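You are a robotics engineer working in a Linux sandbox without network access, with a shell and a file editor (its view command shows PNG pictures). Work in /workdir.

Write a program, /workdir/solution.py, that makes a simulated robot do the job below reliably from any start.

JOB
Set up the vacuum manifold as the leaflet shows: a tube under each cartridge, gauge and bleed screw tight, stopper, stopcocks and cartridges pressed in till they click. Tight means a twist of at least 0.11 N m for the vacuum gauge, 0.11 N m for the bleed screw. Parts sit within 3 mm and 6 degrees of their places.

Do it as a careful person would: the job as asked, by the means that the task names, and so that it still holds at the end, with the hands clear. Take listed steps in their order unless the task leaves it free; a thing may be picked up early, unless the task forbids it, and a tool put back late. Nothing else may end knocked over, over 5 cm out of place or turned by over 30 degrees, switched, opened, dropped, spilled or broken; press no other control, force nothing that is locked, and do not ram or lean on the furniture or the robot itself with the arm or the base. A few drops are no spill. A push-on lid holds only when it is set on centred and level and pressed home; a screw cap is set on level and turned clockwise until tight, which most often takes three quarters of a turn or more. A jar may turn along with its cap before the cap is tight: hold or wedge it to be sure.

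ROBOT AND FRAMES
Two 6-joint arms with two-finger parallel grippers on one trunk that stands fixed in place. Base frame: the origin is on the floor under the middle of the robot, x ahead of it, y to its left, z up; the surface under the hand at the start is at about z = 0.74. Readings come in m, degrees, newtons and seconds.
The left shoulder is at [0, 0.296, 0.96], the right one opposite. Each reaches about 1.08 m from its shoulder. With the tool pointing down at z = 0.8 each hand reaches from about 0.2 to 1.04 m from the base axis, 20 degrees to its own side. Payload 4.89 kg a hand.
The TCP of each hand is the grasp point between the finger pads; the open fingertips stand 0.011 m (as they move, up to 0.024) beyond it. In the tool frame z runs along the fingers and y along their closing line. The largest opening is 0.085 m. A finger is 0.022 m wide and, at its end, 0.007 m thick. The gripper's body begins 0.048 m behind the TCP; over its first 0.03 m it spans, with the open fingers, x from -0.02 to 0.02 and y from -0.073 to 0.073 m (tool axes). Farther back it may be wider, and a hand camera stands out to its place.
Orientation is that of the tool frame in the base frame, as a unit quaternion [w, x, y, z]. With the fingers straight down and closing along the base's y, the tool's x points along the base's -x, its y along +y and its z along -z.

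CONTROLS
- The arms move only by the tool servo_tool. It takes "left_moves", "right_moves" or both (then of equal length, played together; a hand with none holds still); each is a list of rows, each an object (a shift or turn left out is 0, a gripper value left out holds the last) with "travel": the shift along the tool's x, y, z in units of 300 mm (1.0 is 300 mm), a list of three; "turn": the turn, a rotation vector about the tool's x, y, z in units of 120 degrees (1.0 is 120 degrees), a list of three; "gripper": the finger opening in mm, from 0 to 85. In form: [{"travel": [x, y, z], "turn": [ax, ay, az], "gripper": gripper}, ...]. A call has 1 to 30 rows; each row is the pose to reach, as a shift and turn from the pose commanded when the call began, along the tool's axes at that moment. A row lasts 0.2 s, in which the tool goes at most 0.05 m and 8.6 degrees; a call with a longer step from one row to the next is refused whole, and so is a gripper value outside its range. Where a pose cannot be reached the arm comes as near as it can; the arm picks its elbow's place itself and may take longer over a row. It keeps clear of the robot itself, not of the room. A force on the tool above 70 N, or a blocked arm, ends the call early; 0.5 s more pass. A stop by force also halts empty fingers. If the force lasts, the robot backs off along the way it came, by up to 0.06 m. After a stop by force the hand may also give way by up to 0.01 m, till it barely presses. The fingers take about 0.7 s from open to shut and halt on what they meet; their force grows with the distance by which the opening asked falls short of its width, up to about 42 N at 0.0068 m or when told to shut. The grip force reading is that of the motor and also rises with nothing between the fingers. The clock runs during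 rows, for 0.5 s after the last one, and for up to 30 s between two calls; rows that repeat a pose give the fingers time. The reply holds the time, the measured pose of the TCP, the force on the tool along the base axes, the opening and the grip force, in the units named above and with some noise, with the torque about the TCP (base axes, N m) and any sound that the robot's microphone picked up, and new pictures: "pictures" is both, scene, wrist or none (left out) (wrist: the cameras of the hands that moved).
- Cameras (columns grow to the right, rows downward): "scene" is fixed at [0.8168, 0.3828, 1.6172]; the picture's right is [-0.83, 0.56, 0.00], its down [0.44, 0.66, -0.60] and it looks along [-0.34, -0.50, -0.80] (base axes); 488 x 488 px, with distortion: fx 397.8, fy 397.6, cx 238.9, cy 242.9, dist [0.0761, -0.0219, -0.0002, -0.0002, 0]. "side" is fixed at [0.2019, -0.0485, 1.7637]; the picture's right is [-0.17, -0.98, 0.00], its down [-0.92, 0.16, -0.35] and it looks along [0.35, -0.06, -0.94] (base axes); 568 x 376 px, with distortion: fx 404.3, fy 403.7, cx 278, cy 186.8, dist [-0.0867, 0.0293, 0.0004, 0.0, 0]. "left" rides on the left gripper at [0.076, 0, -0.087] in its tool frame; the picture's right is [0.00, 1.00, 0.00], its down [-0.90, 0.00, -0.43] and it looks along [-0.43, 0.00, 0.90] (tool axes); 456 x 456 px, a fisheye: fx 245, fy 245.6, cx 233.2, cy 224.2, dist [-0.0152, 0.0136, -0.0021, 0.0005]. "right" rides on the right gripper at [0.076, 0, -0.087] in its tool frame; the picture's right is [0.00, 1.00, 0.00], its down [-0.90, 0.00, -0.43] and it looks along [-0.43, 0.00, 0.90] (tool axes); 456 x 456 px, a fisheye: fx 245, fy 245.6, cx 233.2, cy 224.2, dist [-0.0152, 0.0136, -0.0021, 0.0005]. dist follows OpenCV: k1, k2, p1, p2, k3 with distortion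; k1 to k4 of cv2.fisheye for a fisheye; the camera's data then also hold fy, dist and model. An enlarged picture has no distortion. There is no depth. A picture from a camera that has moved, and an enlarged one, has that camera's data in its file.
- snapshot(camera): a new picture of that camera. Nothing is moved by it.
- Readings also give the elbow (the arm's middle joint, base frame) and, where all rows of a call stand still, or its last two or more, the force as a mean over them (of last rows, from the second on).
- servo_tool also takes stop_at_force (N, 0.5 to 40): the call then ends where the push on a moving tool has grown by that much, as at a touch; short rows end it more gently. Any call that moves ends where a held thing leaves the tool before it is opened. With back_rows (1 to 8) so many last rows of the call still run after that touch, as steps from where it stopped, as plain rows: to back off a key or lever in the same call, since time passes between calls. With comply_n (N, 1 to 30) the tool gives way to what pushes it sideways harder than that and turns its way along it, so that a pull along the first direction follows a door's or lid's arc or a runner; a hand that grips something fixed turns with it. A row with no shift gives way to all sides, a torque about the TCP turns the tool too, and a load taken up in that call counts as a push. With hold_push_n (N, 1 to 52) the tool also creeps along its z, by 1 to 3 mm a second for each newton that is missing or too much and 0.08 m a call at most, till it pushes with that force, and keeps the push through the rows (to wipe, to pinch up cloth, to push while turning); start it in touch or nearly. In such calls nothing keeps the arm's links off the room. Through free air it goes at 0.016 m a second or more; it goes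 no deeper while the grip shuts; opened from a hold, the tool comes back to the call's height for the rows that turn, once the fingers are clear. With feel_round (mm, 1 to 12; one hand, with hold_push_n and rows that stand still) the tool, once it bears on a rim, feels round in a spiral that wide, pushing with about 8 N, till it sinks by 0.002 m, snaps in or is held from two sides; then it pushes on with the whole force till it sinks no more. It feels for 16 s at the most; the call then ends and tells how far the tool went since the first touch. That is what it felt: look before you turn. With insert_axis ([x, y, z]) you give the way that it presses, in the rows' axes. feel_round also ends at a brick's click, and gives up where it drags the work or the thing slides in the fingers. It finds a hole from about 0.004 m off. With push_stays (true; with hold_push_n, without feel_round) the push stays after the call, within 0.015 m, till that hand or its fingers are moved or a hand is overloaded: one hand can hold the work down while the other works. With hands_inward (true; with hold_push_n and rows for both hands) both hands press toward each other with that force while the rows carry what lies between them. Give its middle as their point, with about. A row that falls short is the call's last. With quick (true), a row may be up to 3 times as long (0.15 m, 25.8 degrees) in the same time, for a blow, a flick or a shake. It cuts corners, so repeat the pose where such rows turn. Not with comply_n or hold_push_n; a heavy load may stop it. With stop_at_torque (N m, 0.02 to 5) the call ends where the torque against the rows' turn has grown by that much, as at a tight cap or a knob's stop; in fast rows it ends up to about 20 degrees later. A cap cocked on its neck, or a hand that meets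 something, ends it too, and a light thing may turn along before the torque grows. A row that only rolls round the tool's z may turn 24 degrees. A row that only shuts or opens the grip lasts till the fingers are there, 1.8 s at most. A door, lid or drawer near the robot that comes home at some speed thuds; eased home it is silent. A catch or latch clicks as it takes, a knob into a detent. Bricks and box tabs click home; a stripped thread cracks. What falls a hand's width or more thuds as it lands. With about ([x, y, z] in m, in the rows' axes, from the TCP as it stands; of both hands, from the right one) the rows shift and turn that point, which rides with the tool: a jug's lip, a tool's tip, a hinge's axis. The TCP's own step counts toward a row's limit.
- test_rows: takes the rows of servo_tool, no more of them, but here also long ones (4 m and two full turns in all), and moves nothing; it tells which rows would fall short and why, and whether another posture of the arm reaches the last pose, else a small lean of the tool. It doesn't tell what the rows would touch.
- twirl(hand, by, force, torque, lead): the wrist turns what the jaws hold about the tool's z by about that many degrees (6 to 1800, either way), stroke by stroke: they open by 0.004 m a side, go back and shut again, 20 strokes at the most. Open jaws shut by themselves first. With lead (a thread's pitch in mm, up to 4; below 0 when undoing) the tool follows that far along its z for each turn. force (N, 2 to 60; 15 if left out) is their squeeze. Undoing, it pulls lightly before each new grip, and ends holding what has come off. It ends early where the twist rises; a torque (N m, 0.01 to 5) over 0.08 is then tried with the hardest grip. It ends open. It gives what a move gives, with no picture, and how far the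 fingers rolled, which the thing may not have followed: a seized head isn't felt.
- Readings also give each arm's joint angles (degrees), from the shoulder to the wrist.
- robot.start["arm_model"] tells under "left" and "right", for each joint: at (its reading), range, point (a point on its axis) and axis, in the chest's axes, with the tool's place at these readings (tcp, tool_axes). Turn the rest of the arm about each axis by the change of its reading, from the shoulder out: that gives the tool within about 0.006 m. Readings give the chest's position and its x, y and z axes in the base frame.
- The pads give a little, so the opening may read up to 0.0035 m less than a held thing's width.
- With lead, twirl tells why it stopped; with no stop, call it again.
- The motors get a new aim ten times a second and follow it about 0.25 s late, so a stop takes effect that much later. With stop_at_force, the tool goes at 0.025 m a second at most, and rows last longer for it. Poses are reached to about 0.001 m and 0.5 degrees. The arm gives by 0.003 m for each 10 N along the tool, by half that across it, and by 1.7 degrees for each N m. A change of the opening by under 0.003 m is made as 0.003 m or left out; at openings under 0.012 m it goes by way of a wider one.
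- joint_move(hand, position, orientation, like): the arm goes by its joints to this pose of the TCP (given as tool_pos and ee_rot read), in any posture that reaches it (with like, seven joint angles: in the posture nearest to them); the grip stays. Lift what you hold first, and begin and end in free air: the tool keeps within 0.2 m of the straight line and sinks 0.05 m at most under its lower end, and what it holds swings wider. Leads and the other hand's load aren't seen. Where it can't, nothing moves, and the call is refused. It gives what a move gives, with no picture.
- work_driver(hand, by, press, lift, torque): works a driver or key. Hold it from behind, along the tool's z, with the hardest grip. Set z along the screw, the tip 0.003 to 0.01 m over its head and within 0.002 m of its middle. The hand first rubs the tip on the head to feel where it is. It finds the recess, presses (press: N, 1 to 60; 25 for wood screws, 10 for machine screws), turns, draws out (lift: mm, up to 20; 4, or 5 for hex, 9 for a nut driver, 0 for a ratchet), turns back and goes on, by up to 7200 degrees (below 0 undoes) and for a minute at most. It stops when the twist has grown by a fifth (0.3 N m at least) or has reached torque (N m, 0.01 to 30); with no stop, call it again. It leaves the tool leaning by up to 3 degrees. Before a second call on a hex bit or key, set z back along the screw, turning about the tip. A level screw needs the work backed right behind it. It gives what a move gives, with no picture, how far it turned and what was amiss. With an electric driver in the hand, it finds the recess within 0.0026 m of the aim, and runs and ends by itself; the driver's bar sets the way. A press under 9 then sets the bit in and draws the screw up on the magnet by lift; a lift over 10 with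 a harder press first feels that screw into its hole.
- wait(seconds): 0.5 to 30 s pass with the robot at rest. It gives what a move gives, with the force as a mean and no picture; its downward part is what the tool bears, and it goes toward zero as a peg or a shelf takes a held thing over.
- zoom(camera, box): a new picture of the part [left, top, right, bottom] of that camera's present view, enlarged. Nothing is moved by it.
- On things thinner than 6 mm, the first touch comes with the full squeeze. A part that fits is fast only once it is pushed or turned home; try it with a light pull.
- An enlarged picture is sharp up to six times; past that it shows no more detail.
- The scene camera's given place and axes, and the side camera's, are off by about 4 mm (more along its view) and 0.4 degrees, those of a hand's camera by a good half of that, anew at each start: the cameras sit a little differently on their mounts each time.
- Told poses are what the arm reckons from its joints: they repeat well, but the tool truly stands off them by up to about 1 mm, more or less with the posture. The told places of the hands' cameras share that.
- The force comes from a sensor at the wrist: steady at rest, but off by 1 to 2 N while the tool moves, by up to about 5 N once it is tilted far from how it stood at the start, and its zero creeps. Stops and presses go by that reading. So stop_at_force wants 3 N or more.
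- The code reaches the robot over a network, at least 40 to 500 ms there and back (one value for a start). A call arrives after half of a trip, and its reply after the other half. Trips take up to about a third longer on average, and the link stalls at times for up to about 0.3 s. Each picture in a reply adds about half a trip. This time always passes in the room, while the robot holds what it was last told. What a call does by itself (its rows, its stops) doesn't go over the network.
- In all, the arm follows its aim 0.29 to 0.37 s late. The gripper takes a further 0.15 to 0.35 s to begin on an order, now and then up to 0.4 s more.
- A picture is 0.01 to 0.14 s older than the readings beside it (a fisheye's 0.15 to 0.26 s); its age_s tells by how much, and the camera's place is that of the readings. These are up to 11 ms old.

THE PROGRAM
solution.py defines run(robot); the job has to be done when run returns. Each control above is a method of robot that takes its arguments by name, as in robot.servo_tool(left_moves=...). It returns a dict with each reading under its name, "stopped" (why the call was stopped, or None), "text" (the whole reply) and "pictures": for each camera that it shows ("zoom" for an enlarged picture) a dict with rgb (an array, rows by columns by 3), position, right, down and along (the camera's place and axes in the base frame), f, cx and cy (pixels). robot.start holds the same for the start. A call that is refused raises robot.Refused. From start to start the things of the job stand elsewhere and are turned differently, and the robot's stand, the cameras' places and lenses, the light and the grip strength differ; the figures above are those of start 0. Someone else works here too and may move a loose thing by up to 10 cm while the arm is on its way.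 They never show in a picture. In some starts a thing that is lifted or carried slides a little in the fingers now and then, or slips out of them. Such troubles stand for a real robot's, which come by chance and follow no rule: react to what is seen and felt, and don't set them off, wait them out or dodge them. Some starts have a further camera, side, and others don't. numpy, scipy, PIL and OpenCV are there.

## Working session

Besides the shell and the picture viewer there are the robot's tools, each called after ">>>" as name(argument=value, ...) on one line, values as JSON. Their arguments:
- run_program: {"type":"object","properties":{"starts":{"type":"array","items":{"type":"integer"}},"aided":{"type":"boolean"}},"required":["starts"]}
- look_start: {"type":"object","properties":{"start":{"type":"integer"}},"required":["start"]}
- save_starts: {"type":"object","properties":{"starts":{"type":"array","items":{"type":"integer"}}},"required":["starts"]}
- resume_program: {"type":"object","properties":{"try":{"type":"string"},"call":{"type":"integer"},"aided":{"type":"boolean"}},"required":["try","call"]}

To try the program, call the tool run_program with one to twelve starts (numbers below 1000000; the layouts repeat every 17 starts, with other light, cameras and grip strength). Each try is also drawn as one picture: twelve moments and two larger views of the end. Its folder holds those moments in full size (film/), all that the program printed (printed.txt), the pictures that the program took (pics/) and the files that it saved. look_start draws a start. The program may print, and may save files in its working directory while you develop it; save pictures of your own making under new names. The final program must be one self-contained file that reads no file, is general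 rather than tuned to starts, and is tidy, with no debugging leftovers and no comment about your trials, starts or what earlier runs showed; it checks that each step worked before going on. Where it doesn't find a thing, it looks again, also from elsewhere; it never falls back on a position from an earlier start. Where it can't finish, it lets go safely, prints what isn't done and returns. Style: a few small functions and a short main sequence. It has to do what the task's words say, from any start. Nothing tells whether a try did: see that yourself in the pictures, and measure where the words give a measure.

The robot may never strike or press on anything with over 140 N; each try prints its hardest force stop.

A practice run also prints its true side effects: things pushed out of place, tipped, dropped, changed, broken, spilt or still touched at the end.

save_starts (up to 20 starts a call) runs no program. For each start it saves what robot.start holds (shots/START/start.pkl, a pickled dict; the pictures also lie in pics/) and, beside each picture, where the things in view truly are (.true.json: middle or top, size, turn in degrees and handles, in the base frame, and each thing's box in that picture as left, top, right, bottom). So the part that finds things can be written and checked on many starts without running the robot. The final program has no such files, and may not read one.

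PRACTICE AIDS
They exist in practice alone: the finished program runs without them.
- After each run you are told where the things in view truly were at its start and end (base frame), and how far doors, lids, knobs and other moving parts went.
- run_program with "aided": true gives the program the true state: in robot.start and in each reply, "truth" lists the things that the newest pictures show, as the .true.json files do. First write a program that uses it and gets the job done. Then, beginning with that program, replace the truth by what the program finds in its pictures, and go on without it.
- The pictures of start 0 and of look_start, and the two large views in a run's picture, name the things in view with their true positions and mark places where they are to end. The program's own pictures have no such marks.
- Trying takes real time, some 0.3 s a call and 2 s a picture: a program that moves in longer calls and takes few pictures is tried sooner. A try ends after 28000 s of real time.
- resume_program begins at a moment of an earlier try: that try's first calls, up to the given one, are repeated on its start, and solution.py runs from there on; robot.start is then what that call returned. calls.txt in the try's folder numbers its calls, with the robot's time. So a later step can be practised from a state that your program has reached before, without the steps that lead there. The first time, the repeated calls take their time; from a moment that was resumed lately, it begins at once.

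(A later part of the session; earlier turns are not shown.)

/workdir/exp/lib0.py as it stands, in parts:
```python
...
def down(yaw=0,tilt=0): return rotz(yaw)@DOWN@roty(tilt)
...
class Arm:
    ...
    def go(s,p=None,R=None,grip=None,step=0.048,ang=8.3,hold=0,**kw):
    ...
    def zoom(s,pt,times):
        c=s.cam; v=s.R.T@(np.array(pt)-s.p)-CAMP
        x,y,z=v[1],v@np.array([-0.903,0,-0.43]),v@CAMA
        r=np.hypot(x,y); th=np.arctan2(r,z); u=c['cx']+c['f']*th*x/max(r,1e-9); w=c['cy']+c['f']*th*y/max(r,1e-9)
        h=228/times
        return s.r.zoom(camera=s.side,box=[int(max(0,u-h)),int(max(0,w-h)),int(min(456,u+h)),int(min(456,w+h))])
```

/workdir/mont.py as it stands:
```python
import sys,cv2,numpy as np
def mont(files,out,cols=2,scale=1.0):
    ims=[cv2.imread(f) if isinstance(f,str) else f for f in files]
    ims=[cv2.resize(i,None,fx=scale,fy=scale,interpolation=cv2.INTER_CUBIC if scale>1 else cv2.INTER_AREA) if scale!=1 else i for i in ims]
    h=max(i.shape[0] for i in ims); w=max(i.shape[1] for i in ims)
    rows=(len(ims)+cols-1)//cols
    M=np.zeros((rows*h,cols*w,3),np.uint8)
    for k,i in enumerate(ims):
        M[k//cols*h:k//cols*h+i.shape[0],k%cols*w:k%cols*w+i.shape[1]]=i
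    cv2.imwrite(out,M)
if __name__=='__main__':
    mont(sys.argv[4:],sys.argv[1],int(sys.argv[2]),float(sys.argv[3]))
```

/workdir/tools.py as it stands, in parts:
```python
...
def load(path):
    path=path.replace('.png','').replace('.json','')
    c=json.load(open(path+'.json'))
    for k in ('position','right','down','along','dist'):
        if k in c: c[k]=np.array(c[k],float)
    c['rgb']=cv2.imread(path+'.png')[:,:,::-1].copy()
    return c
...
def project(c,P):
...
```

>>> run_program(starts=[13])

```text
start 13: the program ran to its end; ended at 31 s after 19 calls; force stops 0; side effects: none; picture: runs/005_start13/film.png
truly, at the start (base frame, m): manifold tank middle [0.715, -0.05, 0.788], turned -90.0 degrees; collection rack middle [0.852, 0.006, 0.778], turned -92.0 degrees; manifold lid middle [0.486, 0.098, 0.755], turned 70.0 degrees; collection tube middle [0.692, 0.194, 0.781], turned -87.0 degrees; collection tube middle [0.73, 0.196, 0.781], turned -87.0 degrees; collection tube middle [0.768, 0.198, 0.781], turned -87.0 degrees; collection tube middle [0.806, 0.2, 0.781], turned -87.0 degrees; collection tube middle [0.844, 0.202, 0.781], turned -87.0 degrees; red stopcock middle [0.521, -0.227, 0.745], turned 148.0 degrees; red cartridge middle [0.831, -0.437, 0.749], turned 101.0 degrees; yellow stopcock middle [0.614, -0.101, 0.745], turned 52.0 degrees; yellow cartridge middle [0.818, -0.18, 0.749], turned 123.0 degrees; green stopcock middle [0.734, -0.427, 0.745], turned 157.0 degrees; green cartridge middle [0.612, -0.195, 0.749], turned 0.0 degrees; blue stopcock middle [0.577, -0.312, 0.745], turned -3.0 degrees; blue cartridge middle [0.509, -0.134, 0.749], turned -121.0 degrees
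truly, at the end (base frame, m): manifold tank middle [0.715, -0.05, 0.788], turned -90.0 degrees; collection rack middle [0.852, 0.006, 0.778], turned -92.0 degrees; manifold lid middle [0.486, 0.098, 0.755], turned 70.0 degrees; collection tube middle [0.692, 0.194, 0.781], turned -87.0 degrees; collection tube middle [0.73, 0.196, 0.781], turned -87.0 degrees; collection tube middle [0.768, 0.198, 0.781], turned -87.0 degrees; collection tube middle [0.806, 0.2, 0.781], turned -87.0 degrees; collection tube middle [0.844, 0.202, 0.781], turned -87.0 degrees; red stopcock middle [0.521, -0.227, 0.745], turned 148.0 degrees; red cartridge middle [0.831, -0.437, 0.749], turned 101.0 degrees; yellow stopcock middle [0.614, -0.101, 0.745], turned 52.0 degrees; yellow cartridge middle [0.818, -0.18, 0.749], turned 123.0 degrees; green stopcock middle [0.734, -0.427, 0.745], turned 157.0 degrees; green cartridge middle [0.612, -0.195, 0.749], turned 0.0 degrees; blue stopcock middle [0.577, -0.312, 0.745], turned -3.0 degrees; blue cartridge middle [0.509, -0.134, 0.749], turned -121.0 degrees
STOP None [0.0314 0.0733 0.0336]
[-11.7, -20.4, 0.0, 159.0, 195.3, 40.0, -145.1] [0. 0. 0.]
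85 0.0853 [0.4498, -0.1203, 1.0001] [0.0, 0.593, 0.805, -0.001] 0.0
50 0.0504 [0.4498, -0.1204, 1.0001] [0.0, 0.593, 0.805, -0.001] 0.1
25 0.0252 [0.4498, -0.1203, 1.0001] [0.0, 0.593, 0.805, -0.001] 0.0
13 0.0132 [0.4498, -0.1204, 1.0001] [0.0, 0.593, 0.805, -0.001] 0.1
0 0.0 [0.4498, -0.1204, 1.0001] [0.0, 0.593, 0.805, -0.001] 33.6
[0.4496, -0.1203, 1.0001] [0.0, -0.15, 0.989, 0.0] [21.8, 1.1, 0.0, 110.3, 111.4, 90.0, 4.5]
```

```bash
cd /workdir; d=$(ls -d runs/* | tail -1); python3 mont.py v/a.png 3 1.2 $(ls $d/pics/*zoom*.png) $(ls $d/pics/*right.png | tail -1)
```

```text
(no output)
```

View /workdir/v/a.png

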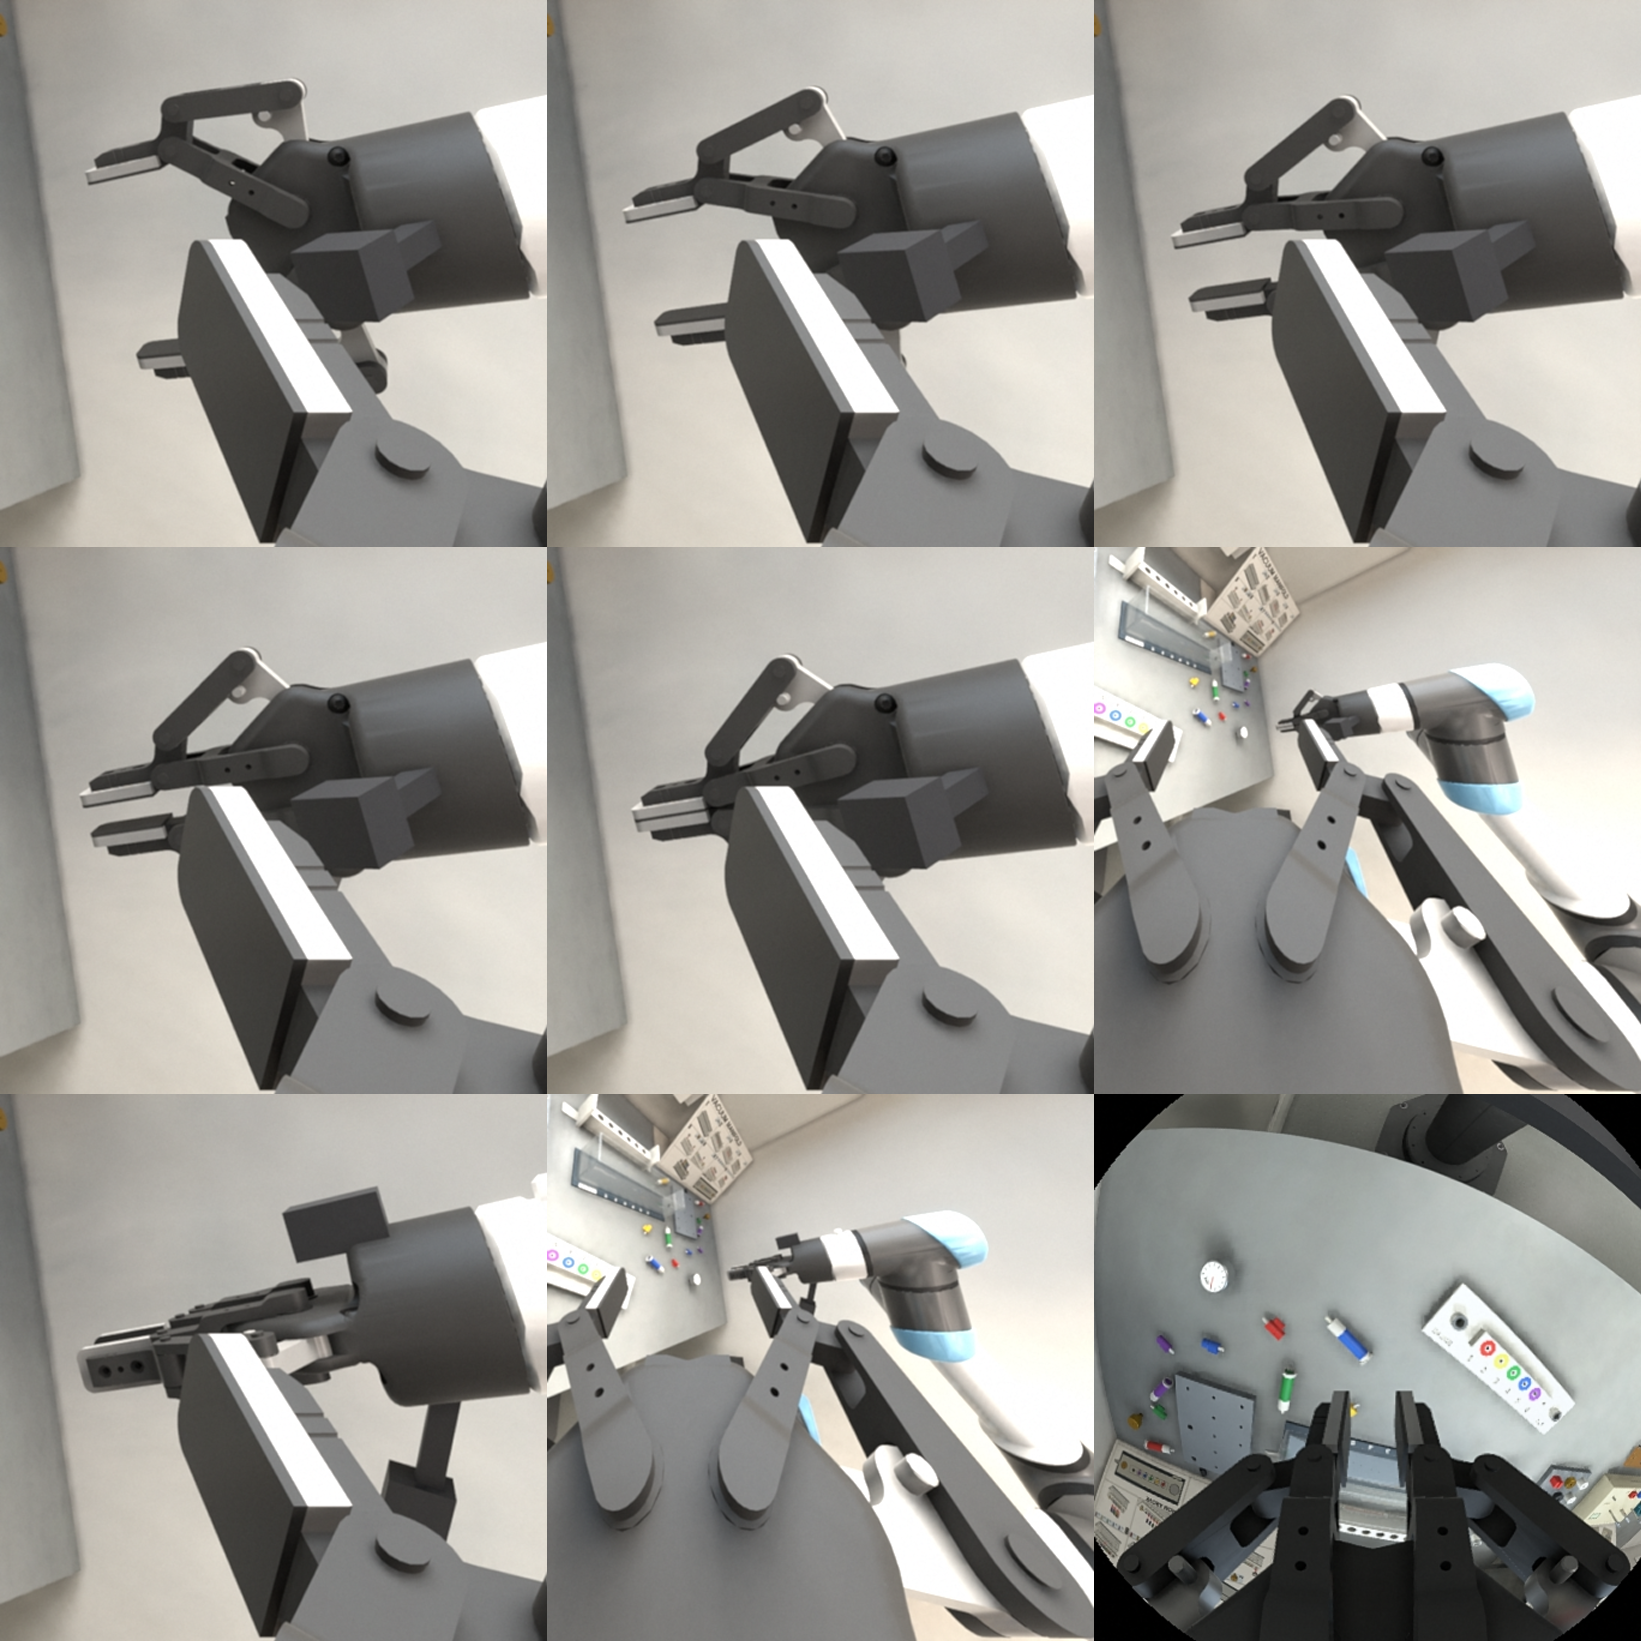

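```bash
cd /workdir; python3 - <<'E'
from tools import *
from scipy.spatial.transform import Rotation as Rot
fs=sorted(glob.glob('runs/005_start13/pics/*zoom.png'))
def plane(c,p,R,o,ax,w0,w1,res=0.0003):
    zs=np.arange(-0.17,0.035,res); ws=np.arange(w0,w1,res)
    Z,W=np.meshgrid(zs,ws,indexing='ij'); P=np.zeros(Z.shape+(3,)); P[...,2]=Z; P[...,ax]=W; P[...,1-ax]=o
    uv=project(c,p+P@R.T).astype(np.float32); im=cv2.remap(c['rgb'],uv[...,0],uv[...,1],cv2.INTER_CUBIC)
    im=np.ascontiguousarray((255*(im/255.)**0.6).astype(np.uint8))
    for z in np.arange(-0.17,0.035,0.01):
        r=int(round((z+0.17)/res)); cv2.line(im,(0,r),(im.shape[1],r),(0,160,255) if abs(z)>1e-6 else (255,0,0),1); cv2.putText(im,'%d'%round(z*1000),(0,r-2),0,0.4,(255,0,0),1)
    for w in np.arange(-0.1,0.11,0.01):
        r=int(round((w-w0)/res)); cv2.line(im,(r,0),(r,im.shape[0]),(0,160,255) if abs(w)>1e-6 else (255,0,0),1); cv2.putText(im,'%d'%round(w*1000),(r,10),0,0.35,(255,0,0),1)
    return im[:,:,::-1]
q=lambda q:Rot.from_quat([q[1],q[2],q[3],q[0]]).as_matrix()
p=np.array([0.4498,-0.1203,1.0001]); R=q([0,.593,.805,-.001])
c=load(fs[0]); print(R.T@(c['position']-p))
ims=[plane(load(fs[i]),p,R,0.011,1,-0.08,0.035) for i in (0,2,3)]
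R2=q([0,-.15,.989,0]); print(R2.T@(c['position']-p))
ims.append(plane(load(fs[6]),p,R2,0.01*np.sign((R2.T@(c['position']-p))[1]),0,-0.07,0.11))
cv2.imwrite('v/a.png',np.hstack(ims))
E
```

```text
[ 0.37897051  0.0764399  -0.12767297]
[-0.07666221  0.37911817 -0.1271    ]
```

View /workdir/v/a.png

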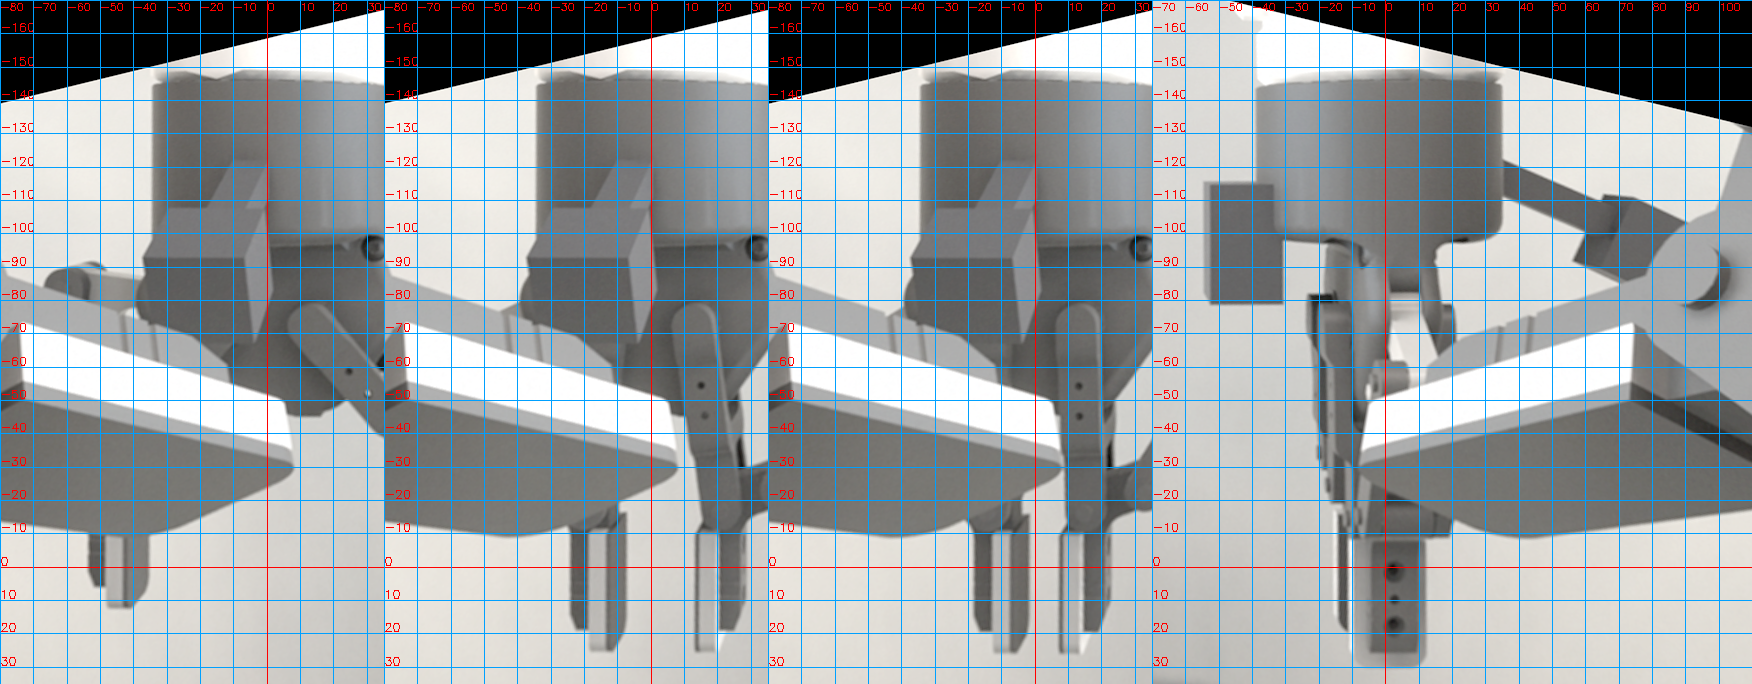

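```bash
cd /workdir; cat > exp/e3.py <<'E'
ODD={(0.558,0.059):[(0.765,-0.375)],(0.551,0.102):[(0.80,-0.405)],(0.473,0.036):[(0.80,-0.455),(0.83,-0.185)],(0.608,0.098):[(0.775,-0.335),(0.72,-0.255)],
     (0.56,-0.003):[(0.83,-0.35)],(0.557,0.065):[(0.77,-0.305)],(0.538,0.158):[(0.735,-0.16)],(0.557,0.063):[(0.51,-0.285)]}
def run(robot):
    L,R=Arm(robot,'left'),Arm(robot,'right')
    odd=[v for k,v in ODD.items() if np.hypot(*(L.p[:2]-k))<0.0009]
    L.go([0.45,0.3,1.1],down())
    for p in ([0.55,-0.28,1.1],[0.74,-0.28,1.1]):
        R.go(p,down(),hold=1,pictures='wrist')
        robot.zoom(camera='right',box=[20,10,250,240]); robot.zoom(camera='right',box=[206,10,436,240])
    for x,y in sum(odd,[]):
        R.go([x-0.05,y,0.95],down()); R.go([x-0.03,y,0.87],down(),hold=1); R.zoom([x,y,0.76],4)
        R.go([x-0.05,y,0.95],down()); R.go([x-0.1,max(y,-0.4)+0.1,0.95],down(-60),hold=1); R.zoom([x,y,0.76],5)
    R.go([0.45,-0.35,1.1],down())
    for p in ([0.55,0.06,1.1],[0.74,0.06,1.1]):
        L.go(p,down(),hold=1,pictures='wrist')
        robot.zoom(camera='left',box=[20,10,250,240]); robot.zoom(camera='left',box=[206,10,436,240])
    L.go([0.76,0.06,1.12],down(0,-15),hold=1,pictures='wrist'); robot.zoom(camera='left',box=[113,50,343,280])
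E
cat exp/lib0.py exp/e3.py > solution.py
```

```text
(no output)
```

>>> run_program(starts=[1,4,5,8,11,12,14,15,16])

```text
start 1: the program ran to its end; ended at 35 s after 22 calls; force stops 0; side effects: none; picture: runs/006_start1/film.png
truly, at the start (base frame, m): manifold tank middle [0.632, -0.031, 0.788], turned -90.0 degrees; collection rack middle [0.73, -0.03, 0.778], turned -90.0 degrees; manifold lid middle [0.4, 0.157, 0.755], turned 88.0 degrees; collection tube middle [0.596, 0.187, 0.781], turned -82.0 degrees; collection tube middle [0.633, 0.192, 0.781], turned -82.0 degrees; collection tube middle [0.671, 0.198, 0.781], turned -82.0 degrees; collection tube middle [0.709, 0.203, 0.781], turned -82.0 degrees; collection tube middle [0.746, 0.209, 0.781], turned -82.0 degrees; red stopcock middle [0.597, -0.411, 0.745], turned 96.0 degrees; red cartridge middle [0.509, -0.285, 0.754], turned -160.0 degrees; yellow stopcock middle [0.528, -0.053, 0.745], turned -143.0 degrees; yellow cartridge middle [0.471, -0.374, 0.749], turned 126.0 degrees; green stopcock middle [0.832, -0.059, 0.745], turned -81.0 degrees; green cartridge middle [0.753, -0.222, 0.749], turned -37.0 degrees; blue stopcock middle [0.652, -0.403, 0.745], turned -142.0 degrees; blue cartridge middle [0.434, -0.098, 0.749], turned 38.0 degrees
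truly, at the end (base frame, m): manifold tank middle [0.632, -0.031, 0.788], turned -90.0 degrees; collection rack middle [0.73, -0.03, 0.778], turned -90.0 degrees; manifold lid middle [0.4, 0.157, 0.755], turned 88.0 degrees; collection tube middle [0.596, 0.187, 0.781], turned -82.0 degrees; collection tube middle [0.633, 0.192, 0.781], turned -82.0 degrees; collection tube middle [0.671, 0.198, 0.781], turned -82.0 degrees; collection tube middle [0.709, 0.203, 0.781], turned -82.0 degrees; collection tube middle [0.746, 0.209, 0.781], turned -82.0 degrees; red stopcock middle [0.597, -0.411, 0.745], turned 96.0 degrees; red cartridge middle [0.509, -0.285, 0.754], turned -160.0 degrees; yellow stopcock middle [0.528, -0.053, 0.745], turned -143.0 degrees; yellow cartridge middle [0.471, -0.374, 0.749], turned 126.0 degrees; green stopcock middle [0.832, -0.059, 0.745], turned -81.0 degrees; green cartridge middle [0.753, -0.222, 0.749], turned -37.0 degrees; blue stopcock middle [0.652, -0.403, 0.745], turned -142.0 degrees; blue cartridge middle [0.434, -0.098, 0.749], turned 38.0 degrees

start 4: the program ran to its end; ended at 25 s after 22 calls; force stops 0; side effects: none; picture: runs/006_start4/film.png
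truly, at the start (base frame, m): manifold tank middle [0.594, -0.022, 0.788], turned -93.0 degrees; collection rack middle [0.735, 0.04, 0.778], turned -86.0 degrees; manifold lid middle [0.472, -0.021, 0.755], turned -89.0 degrees; collection tube middle [0.48, 0.25, 0.781], turned -114.0 degrees; collection tube middle [0.515, 0.235, 0.781], turned -114.0 degrees; collection tube middle [0.55, 0.219, 0.781], turned -114.0 degrees; collection tube middle [0.584, 0.203, 0.781], turned -114.0 degrees; collection tube middle [0.619, 0.188, 0.781], turned -114.0 degrees; red stopcock middle [0.666, -0.434, 0.745], turned -40.0 degrees; red cartridge middle [0.415, -0.422, 0.749], turned 107.0 degrees; yellow stopcock middle [0.375, -0.161, 0.745], turned 169.0 degrees; yellow cartridge middle [0.689, -0.202, 0.749], turned 130.0 degrees; green stopcock middle [0.718, -0.141, 0.745], turned -49.0 degrees; green cartridge middle [0.482, -0.251, 0.749], turned 86.0 degrees; blue stopcock middle [0.5, -0.315, 0.745], turned 95.0 degrees; blue cartridge middle [0.633, -0.229, 0.749], turned -176.0 degrees
truly, at the end (base frame, m): manifold tank middle [0.594, -0.022, 0.788], turned -93.0 degrees; collection rack middle [0.735, 0.04, 0.778], turned -86.0 degrees; manifold lid middle [0.472, -0.021, 0.755], turned -89.0 degrees; collection tube middle [0.48, 0.25, 0.781], turned -114.0 degrees; collection tube middle [0.515, 0.235, 0.781], turned -114.0 degrees; collection tube middle [0.55, 0.219, 0.781], turned -114.0 degrees; collection tube middle [0.584, 0.203, 0.781], turned -114.0 degrees; collection tube middle [0.619, 0.188, 0.781], turned -114.0 degrees; red stopcock middle [0.666, -0.434, 0.745], turned -40.0 degrees; red cartridge middle [0.415, -0.422, 0.749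], turned 107.0 degrees; yellow stopcock middle [0.375, -0.161, 0.745], turned 169.0 degrees; yellow cartridge middle [0.689, -0.202, 0.749], turned 130.0 degrees; green stopcock middle [0.718, -0.141, 0.745], turned -49.0 degrees; green cartridge middle [0.482, -0.251, 0.749], turned 86.0 degrees; blue stopcock middle [0.5, -0.315, 0.745], turned 95.0 degrees; blue cartridge middle [0.633, -0.229, 0.749], turned -176.0 degrees

start 5: the program ran to its end; ended at 31 s after 22 calls; force stops 0; side effects: none; picture: runs/006_start5/film.png
truly, at the start (base frame, m): manifold tank middle [0.611, -0.04, 0.788], turned -91.0 degrees; collection rack middle [0.819, -0.006, 0.778], turned 42.0 degrees; manifold lid middle [0.423, 0.082, 0.755], turned -82.0 degrees; collection tube middle [0.661, 0.168, 0.781], turned -66.0 degrees; collection tube middle [0.696, 0.184, 0.781], turned -66.0 degrees; collection tube middle [0.731, 0.199, 0.781], turned -66.0 degrees; collection tube middle [0.765, 0.215, 0.781], turned -66.0 degrees; collection tube middle [0.8, 0.23, 0.781], turned -66.0 degrees; red stopcock middle [0.432, -0.158, 0.745], turned -142.0 degrees; red cartridge middle [0.46, -0.233, 0.749], turned 117.0 degrees; yellow stopcock middle [0.699, -0.43, 0.745], turned 32.0 degrees; yellow cartridge middle [0.558, -0.453, 0.749], turned 16.0 degrees; green stopcock middle [0.333, -0.244, 0.745], turned 114.0 degrees; green cartridge middle [0.501, -0.345, 0.749], turned -92.0 degrees; blue stopcock middle [0.476, -0.149, 0.745], turned 163.0 degrees; blue cartridge middle [0.464, -0.413, 0.749], turned -177.0 degrees
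truly, at the end (base frame, m): manifold tank middle [0.611, -0.04, 0.788], turned -91.0 degrees; collection rack middle [0.819, -0.006, 0.778], turned 42.0 degrees; manifold lid middle [0.423, 0.082, 0.755], turned -82.0 degrees; collection tube middle [0.661, 0.168, 0.781], turned -66.0 degrees; collection tube middle [0.696, 0.184, 0.781], turned -66.0 degrees; collection tube middle [0.731, 0.199, 0.781], turned -66.0 degrees; collection tube middle [0.765, 0.215, 0.781], turned -66.0 degrees; collection tube middle [0.8, 0.23, 0.781], turned -66.0 degrees; red stopcock middle [0.432, -0.158, 0.745], turned -142.0 degrees; red cartridge middle [0.46, -0.233, 0.749], turned 117.0 degrees; yellow stopcock middle [0.699, -0.43, 0.745], turned 32.0 degrees; yellow cartridge middle [0.558, -0.453, 0.749], turned 16.0 degrees; green stopcock middle [0.333, -0.244, 0.745], turned 114.0 degrees; green cartridge middle [0.501, -0.345, 0.749], turned -92.0 degrees; blue stopcock middle [0.476, -0.149, 0.745], turned 163.0 degrees; blue cartridge middle [0.464, -0.413, 0.749], turned -177.0 degrees

start 8: the program ran to its end; ended at 21 s after 22 calls; force stops 0; side effects: none; picture: runs/006_start8/film.png
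truly, at the start (base frame, m): manifold tank middle [0.715, -0.05, 0.788], turned -90.0 degrees; collection rack middle [0.822, -0.013, 0.778], turned -90.0 degrees; manifold lid middle [0.49, 0.026, 0.755], turned -16.0 degrees; collection tube middle [0.659, 0.182, 0.781], turned -85.0 degrees; collection tube middle [0.697, 0.185, 0.781], turned -85.0 degrees; collection tube middle [0.734, 0.188, 0.781], turned -85.0 degrees; collection tube middle [0.772, 0.191, 0.781], turned -85.0 degrees; collection tube middle [0.81, 0.195, 0.781], turned -85.0 degrees; red stopcock middle [0.924, 0.008, 0.745], turned 176.0 degrees; red cartridge middle [0.697, -0.457, 0.749], turned 129.0 degrees; yellow stopcock middle [0.438, -0.313, 0.745], turned 146.0 degrees; yellow cartridge middle [0.846, -0.346, 0.749], turned -89.0 degrees; green stopcock middle [0.609, -0.431, 0.745], turned 34.0 degrees; green cartridge middle [0.942, -0.103, 0.749], turned -20.0 degrees; blue stopcock middle [0.613, -0.297, 0.745], turned -124.0 degrees; blue cartridge middle [0.552, -0.305, 0.749], turned -59.0 degrees
truly, at the end (base frame, m): manifold tank middle [0.715, -0.05, 0.788], turned -90.0 degrees; collection rack middle [0.822, -0.013, 0.778], turned -90.0 degrees; manifold lid middle [0.49, 0.026, 0.755], turned -16.0 degrees; collection tube middle [0.659, 0.182, 0.781], turned -85.0 degrees; collection tube middle [0.697, 0.185, 0.781], turned -85.0 degrees; collection tube middle [0.734, 0.188, 0.781], turned -85.0 degrees; collection tube middle [0.772, 0.191, 0.781], turned -85.0 degrees; collection tube middle [0.81, 0.195, 0.781], turned -85.0 degrees; red stopcock middle [0.924, 0.008, 0.745], turned 176.0 degrees; red cartridge middle [0.697, -0.457, 0.749], turned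 129.0 degrees; yellow stopcock middle [0.438, -0.313, 0.745], turned 146.0 degrees; yellow cartridge middle [0.846, -0.346, 0.749], turned -89.0 degrees; green stopcock middle [0.609, -0.431, 0.745], turned 34.0 degrees; green cartridge middle [0.942, -0.103, 0.749], turned -20.0 degrees; blue stopcock middle [0.613, -0.297, 0.745], turned -124.0 degrees; blue cartridge middle [0.552, -0.305, 0.749], turned -59.0 degrees

start 11: the program ran to its end; ended at 33 s after 22 calls; force stops 0; side effects: none; picture: runs/006_start11/film.png
truly, at the start (base frame, m): manifold tank middle [0.671, -0.093, 0.788], turned -91.0 degrees; collection rack middle [0.813, -0.053, 0.778], turned -89.0 degrees; manifold lid middle [0.544, -0.07, 0.755], turned -90.0 degrees; collection tube middle [0.607, 0.16, 0.781], turned -72.0 degrees; collection tube middle [0.643, 0.171, 0.781], turned -72.0 degrees; collection tube middle [0.679, 0.183, 0.781], turned -72.0 degrees; collection tube middle [0.715, 0.195, 0.781], turned -72.0 degrees; collection tube middle [0.751, 0.206, 0.781], turned -72.0 degrees; red stopcock middle [0.79, -0.49, 0.745], turned -13.0 degrees; red cartridge middle [0.589, -0.497, 0.749], turned 137.0 degrees; yellow stopcock middle [0.754, -0.448, 0.745], turned -42.0 degrees; yellow cartridge middle [0.503, -0.273, 0.749], turned 79.0 degrees; green stopcock middle [0.547, -0.357, 0.745], turned 28.0 degrees; green cartridge middle [0.725, -0.506, 0.749], turned 133.0 degrees; blue stopcock middle [0.797, -0.418, 0.745], turned -165.0 degrees; blue cartridge middle [0.398, -0.295, 0.749], turned -57.0 degrees
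truly, at the end (base frame, m): manifold tank middle [0.671, -0.093, 0.788], turned -91.0 degrees; collection rack middle [0.813, -0.053, 0.778], turned -89.0 degrees; manifold lid middle [0.544, -0.07, 0.755], turned -90.0 degrees; collection tube middle [0.607, 0.16, 0.781], turned -72.0 degrees; collection tube middle [0.643, 0.171, 0.781], turned -72.0 degrees; collection tube middle [0.679, 0.183, 0.781], turned -72.0 degrees; collection tube middle [0.715, 0.195, 0.781], turned -72.0 degrees; collection tube middle [0.751, 0.206, 0.781], turned -72.0 degrees; red stopcock middle [0.79, -0.49, 0.745], turned -13.0 degrees; red cartridge middle [0.589, -0.497, 0.749], turned 137.0 degrees; yellow stopcock middle [0.754, -0.448, 0.745], turned -42.0 degrees; yellow cartridge middle [0.503, -0.273, 0.749], turned 79.0 degrees; green stopcock middle [0.547, -0.357, 0.745], turned 28.0 degrees; green cartridge middle [0.725, -0.506, 0.749], turned 133.0 degrees; blue stopcock middle [0.797, -0.418, 0.745], turned -165.0 degrees; blue cartridge middle [0.398, -0.295, 0.749], turned -57.0 degrees

start 12: the program ran to its end; ended at 21 s after 22 calls; force stops 0; side effects: none; picture: runs/006_start12/film.png
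truly, at the start (base frame, m): manifold tank middle [0.705, -0.054, 0.788], turned -88.0 degrees; collection rack middle [0.83, -0.03, 0.778], turned -90.0 degrees; manifold lid middle [0.595, -0.025, 0.755], turned -89.0 degrees; collection tube middle [0.693, 0.231, 0.781], turned -91.0 degrees; collection tube middle [0.731, 0.231, 0.781], turned -91.0 degrees; collection tube middle [0.769, 0.23, 0.781], turned -91.0 degrees; collection tube middle [0.807, 0.229, 0.781], turned -91.0 degrees; collection tube middle [0.845, 0.228, 0.781], turned -91.0 degrees; red stopcock middle [0.802, -0.473, 0.745], turned 104.0 degrees; red cartridge middle [0.776, -0.41, 0.749], turned -146.0 degrees; yellow stopcock middle [0.572, -0.287, 0.745], turned 7.0 degrees; yellow cartridge middle [0.52, -0.243, 0.749], turned -97.0 degrees; green stopcock middle [0.498, -0.362, 0.745], turned 58.0 degrees; green cartridge middle [0.957, -0.06, 0.749], turned -171.0 degrees; blue stopcock middle [0.499, 0.008, 0.745], turned 48.0 degrees; blue cartridge middle [0.814, -0.19, 0.749], turned 103.0 degrees
truly, at the end (base frame, m): manifold tank middle [0.705, -0.054, 0.788], turned -88.0 degrees; collection rack middle [0.83, -0.03, 0.778], turned -90.0 degrees; manifold lid middle [0.595, -0.025, 0.755], turned -89.0 degrees; collection tube middle [0.693, 0.231, 0.781], turned -91.0 degrees; collection tube middle [0.731, 0.231, 0.781], turned -91.0 degrees; collection tube middle [0.769, 0.23, 0.781], turned -91.0 degrees; collection tube middle [0.807, 0.229, 0.781], turned -91.0 degrees; collection tube middle [0.845, 0.228, 0.781], turned -91.0 degrees; red stopcock middle [0.802, -0.473, 0.745], turned 104.0 degrees; red cartridge middle [0.776, -0.41, 0.749], turned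 -146.0 degrees; yellow stopcock middle [0.572, -0.287, 0.745], turned 7.0 degrees; yellow cartridge middle [0.52, -0.243, 0.749], turned -97.0 degrees; green stopcock middle [0.498, -0.362, 0.745], turned 58.0 degrees; green cartridge middle [0.957, -0.06, 0.749], turned -171.0 degrees; blue stopcock middle [0.499, 0.008, 0.745], turned 48.0 degrees; blue cartridge middle [0.814, -0.19, 0.749], turned 103.0 degrees

start 14: the program ran to its end; ended at 30 s after 28 calls; force stops 0; side effects: none; picture: runs/006_start14/film.png
truly, at the start (base frame, m): manifold tank middle [0.726, -0.03, 0.788], turned -89.0 degrees; collection rack middle [0.827, 0.004, 0.778], turned -89.0 degrees; manifold lid middle [0.521, 0.037, 0.755], turned -66.0 degrees; collection tube middle [0.686, 0.247, 0.781], turned -103.0 degrees; collection tube middle [0.723, 0.238, 0.781], turned -103.0 degrees; collection tube middle [0.76, 0.229, 0.781], turned -103.0 degrees; collection tube middle [0.797, 0.221, 0.781], turned -103.0 degrees; collection tube middle [0.834, 0.212, 0.781], turned -103.0 degrees; red stopcock middle [0.494, -0.298, 0.745], turned 30.0 degrees; red cartridge middle [0.624, -0.174, 0.749], turned -121.0 degrees; yellow stopcock middle [0.668, -0.229, 0.745], turned -90.0 degrees; yellow cartridge middle [0.915, -0.012, 0.749], turned 108.0 degrees; green stopcock middle [0.691, -0.43, 0.745], turned 88.0 degrees; green cartridge middle [0.932, -0.116, 0.749], turned -102.0 degrees; blue stopcock middle [0.593, -0.176, 0.745], turned -9.0 degrees; blue cartridge middle [0.541, -0.373, 0.749], turned 81.0 degrees
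truly, at the end (base frame, m): manifold tank middle [0.726, -0.03, 0.788], turned -89.0 degrees; collection rack middle [0.827, 0.004, 0.778], turned -89.0 degrees; manifold lid middle [0.521, 0.037, 0.755], turned -66.0 degrees; collection tube middle [0.686, 0.247, 0.781], turned -103.0 degrees; collection tube middle [0.723, 0.238, 0.781], turned -103.0 degrees; collection tube middle [0.76, 0.229, 0.781], turned -103.0 degrees; collection tube middle [0.797, 0.221, 0.781], turned -103.0 degrees; collection tube middle [0.834, 0.212, 0.781], turned -103.0 degrees; red stopcock middle [0.494, -0.298, 0.745], turned 30.0 degrees; red cartridge middle [0.624, -0.174, 0.749], turned -121.0 degrees; yellow stopcock middle [0.668, -0.229, 0.745], turned -90.0 degrees; yellow cartridge middle [0.915, -0.012, 0.749], turned 108.0 degrees; green stopcock middle [0.691, -0.43, 0.745], turned 88.0 degrees; green cartridge middle [0.932, -0.116, 0.749], turned -102.0 degrees; blue stopcock middle [0.593, -0.176, 0.745], turned -9.0 degrees; blue cartridge middle [0.541, -0.373, 0.749], turned 81.0 degrees
STOP stopped in row 5 (right hand): the arm was blocked (forearm on something outside); the commanded pose is now the measured one [-0.0009  0.0175  0.0147]
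STOP stopped in row 2 (right hand): the arm was blocked; the commanded pose is now the measured one [-0.0193  0.0298  0.085 ]
STOP stopped in row 1 (right hand): the arm was blocked (forearm on something outside); the commanded pose is now the measured one [0.     0.0177 0.0032]

start 15: the program ran to its end; ended at 15 s after 16 calls; force stops 0; side effects: none; picture: runs/006_start15/film.png
truly, at the start (base frame, m): manifold tank middle [0.818, -0.022, 0.788], turned -88.0 degrees; collection rack middle [0.926, -0.037, 0.778], turned -89.0 degrees; manifold lid middle [0.647, 0.144, 0.755], turned 104.0 degrees; collection tube middle [0.796, 0.222, 0.781], turned -97.0 degrees; collection tube middle [0.833, 0.217, 0.781], turned -97.0 degrees; collection tube middle [0.871, 0.213, 0.781], turned -97.0 degrees; collection tube middle [0.909, 0.208, 0.781], turned -97.0 degrees; collection tube middle [0.947, 0.204, 0.781], turned -97.0 degrees; red stopcock middle [0.704, -0.245, 0.745], turned 99.0 degrees; red cartridge middle [0.595, -0.255, 0.749], turned -158.0 degrees; yellow stopcock middle [0.665, -0.098, 0.745], turned 177.0 degrees; yellow cartridge middle [0.946, -0.295, 0.749], turned -94.0 degrees; green stopcock middle [0.996, 0.064, 0.745], turned 124.0 degrees; green cartridge middle [0.892, -0.394, 0.749], turned 177.0 degrees; blue stopcock middle [0.723, -0.15, 0.745], turned -71.0 degrees; blue cartridge middle [0.6, -0.104, 0.749], turned -25.0 degrees
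truly, at the end (base frame, m): manifold tank middle [0.818, -0.022, 0.788], turned -88.0 degrees; collection rack middle [0.926, -0.037, 0.778], turned -89.0 degrees; manifold lid middle [0.647, 0.144, 0.755], turned 104.0 degrees; collection tube middle [0.796, 0.222, 0.781], turned -97.0 degrees; collection tube middle [0.833, 0.217, 0.781], turned -97.0 degrees; collection tube middle [0.871, 0.213, 0.781], turned -97.0 degrees; collection tube middle [0.909, 0.208, 0.781], turned -97.0 degrees; collection tube middle [0.947, 0.204, 0.781], turned -97.0 degrees; red stopcock middle [0.704, -0.245, 0.745], turned 99.0 degrees; red cartridge middle [0.595, -0.255, 0.749], turned -158.0 degrees; yellow stopcock middle [0.665, -0.098, 0.745], turned 177.0 degrees; yellow cartridge middle [0.946, -0.295, 0.749], turned -94.0 degrees; green stopcock middle [0.996, 0.064, 0.745], turned 124.0 degrees; green cartridge middle [0.892, -0.394, 0.749], turned 177.0 degrees; blue stopcock middle [0.723, -0.15, 0.745], turned -71.0 degrees; blue cartridge middle [0.6, -0.104, 0.749], turned -25.0 degrees

start 16: the program ran to its end; ended at 28 s after 28 calls; force stops 0; side effects: none; picture: runs/006_start16/film.png
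truly, at the start (base frame, m): manifold tank middle [0.615, -0.05, 0.788], turned -90.0 degrees; collection rack middle [0.726, -0.018, 0.778], turned -87.0 degrees; manifold lid middle [0.411, -0.061, 0.755], turned 74.0 degrees; collection tube middle [0.589, 0.2, 0.781], turned -100.0 degrees; collection tube middle [0.626, 0.193, 0.781], turned -100.0 degrees; collection tube middle [0.664, 0.187, 0.781], turned -100.0 degrees; collection tube middle [0.701, 0.181, 0.781], turned -100.0 degrees; collection tube middle [0.739, 0.174, 0.781], turned -100.0 degrees; red stopcock middle [0.743, -0.201, 0.745], turned 163.0 degrees; red cartridge middle [0.609, -0.444, 0.749], turned 53.0 degrees; yellow stopcock middle [0.695, -0.196, 0.745], turned -149.0 degrees; yellow cartridge middle [0.446, -0.421, 0.749], turned -98.0 degrees; green stopcock middle [0.712, -0.257, 0.762], turned -90.0 degrees; green cartridge middle [0.462, -0.319, 0.749], turned -153.0 degrees; blue stopcock middle [0.523, -0.146, 0.745], turned 93.0 degrees; blue cartridge middle [0.755, -0.248, 0.749], turned 80.0 degrees
truly, at the end (base frame, m): manifold tank middle [0.615, -0.05, 0.788], turned -90.0 degrees; collection rack middle [0.726, -0.018, 0.778], turned -87.0 degrees; manifold lid middle [0.411, -0.061, 0.755], turned 74.0 degrees; collection tube middle [0.589, 0.2, 0.781], turned -100.0 degrees; collection tube middle [0.626, 0.193, 0.781], turned -100.0 degrees; collection tube middle [0.664, 0.187, 0.781], turned -100.0 degrees; collection tube middle [0.701, 0.181, 0.781], turned -100.0 degrees; collection tube middle [0.739, 0.174, 0.781], turned -100.0 degrees; red stopcock middle [0.743, -0.201, 0.745], turned 163.0 degrees; red cartridge middle [0.609, -0.444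, 0.749], turned 53.0 degrees; yellow stopcock middle [0.695, -0.196, 0.745], turned -149.0 degrees; yellow cartridge middle [0.446, -0.421, 0.749], turned -98.0 degrees; green stopcock middle [0.712, -0.257, 0.762], turned -90.0 degrees; green cartridge middle [0.462, -0.319, 0.749], turned -153.0 degrees; blue stopcock middle [0.523, -0.146, 0.745], turned 93.0 degrees; blue cartridge middle [0.755, -0.248, 0.749], turned 80.0 degrees
```

```bash
cd /workdir; ls runs
```

```text
002_start0
003_start0
005_start13
006_start1
006_start11
006_start12
006_start14
006_start15
006_start16
006_start4
006_start5
006_start8
```

```bash
cd /workdir; F=""; for s in 1 4 5 8 11 12 14 16; do n=$(ls runs/006_start$s/pics/*zoom.png | wc -l); F="$F $(ls runs/006_start$s/pics/*zoom.png | sed -n 5,$((n-5))p)"; done; python3 mont.py v/a.png 5 0.75 $F; for f in $F; do echo -n "$f " | sed 's/runs.006_//;s/pics.//'; done
```

```text
start1/012_zoom.png start1/016_zoom.png start4/011_zoom.png start4/015_zoom.png start5/012_zoom.png start5/015_zoom.png start8/011_zoom.png start8/015_zoom.png start11/012_zoom.png start11/016_zoom.png start12/011_zoom.png start12/015_zoom.png start14/011_zoom.png start14/015_zoom.png start14/019_zoom.png start14/023_zoom.png start16/011_zoom.png start16/015_zoom.png start16/018_zoom.png start16/022_zoom.png 
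```

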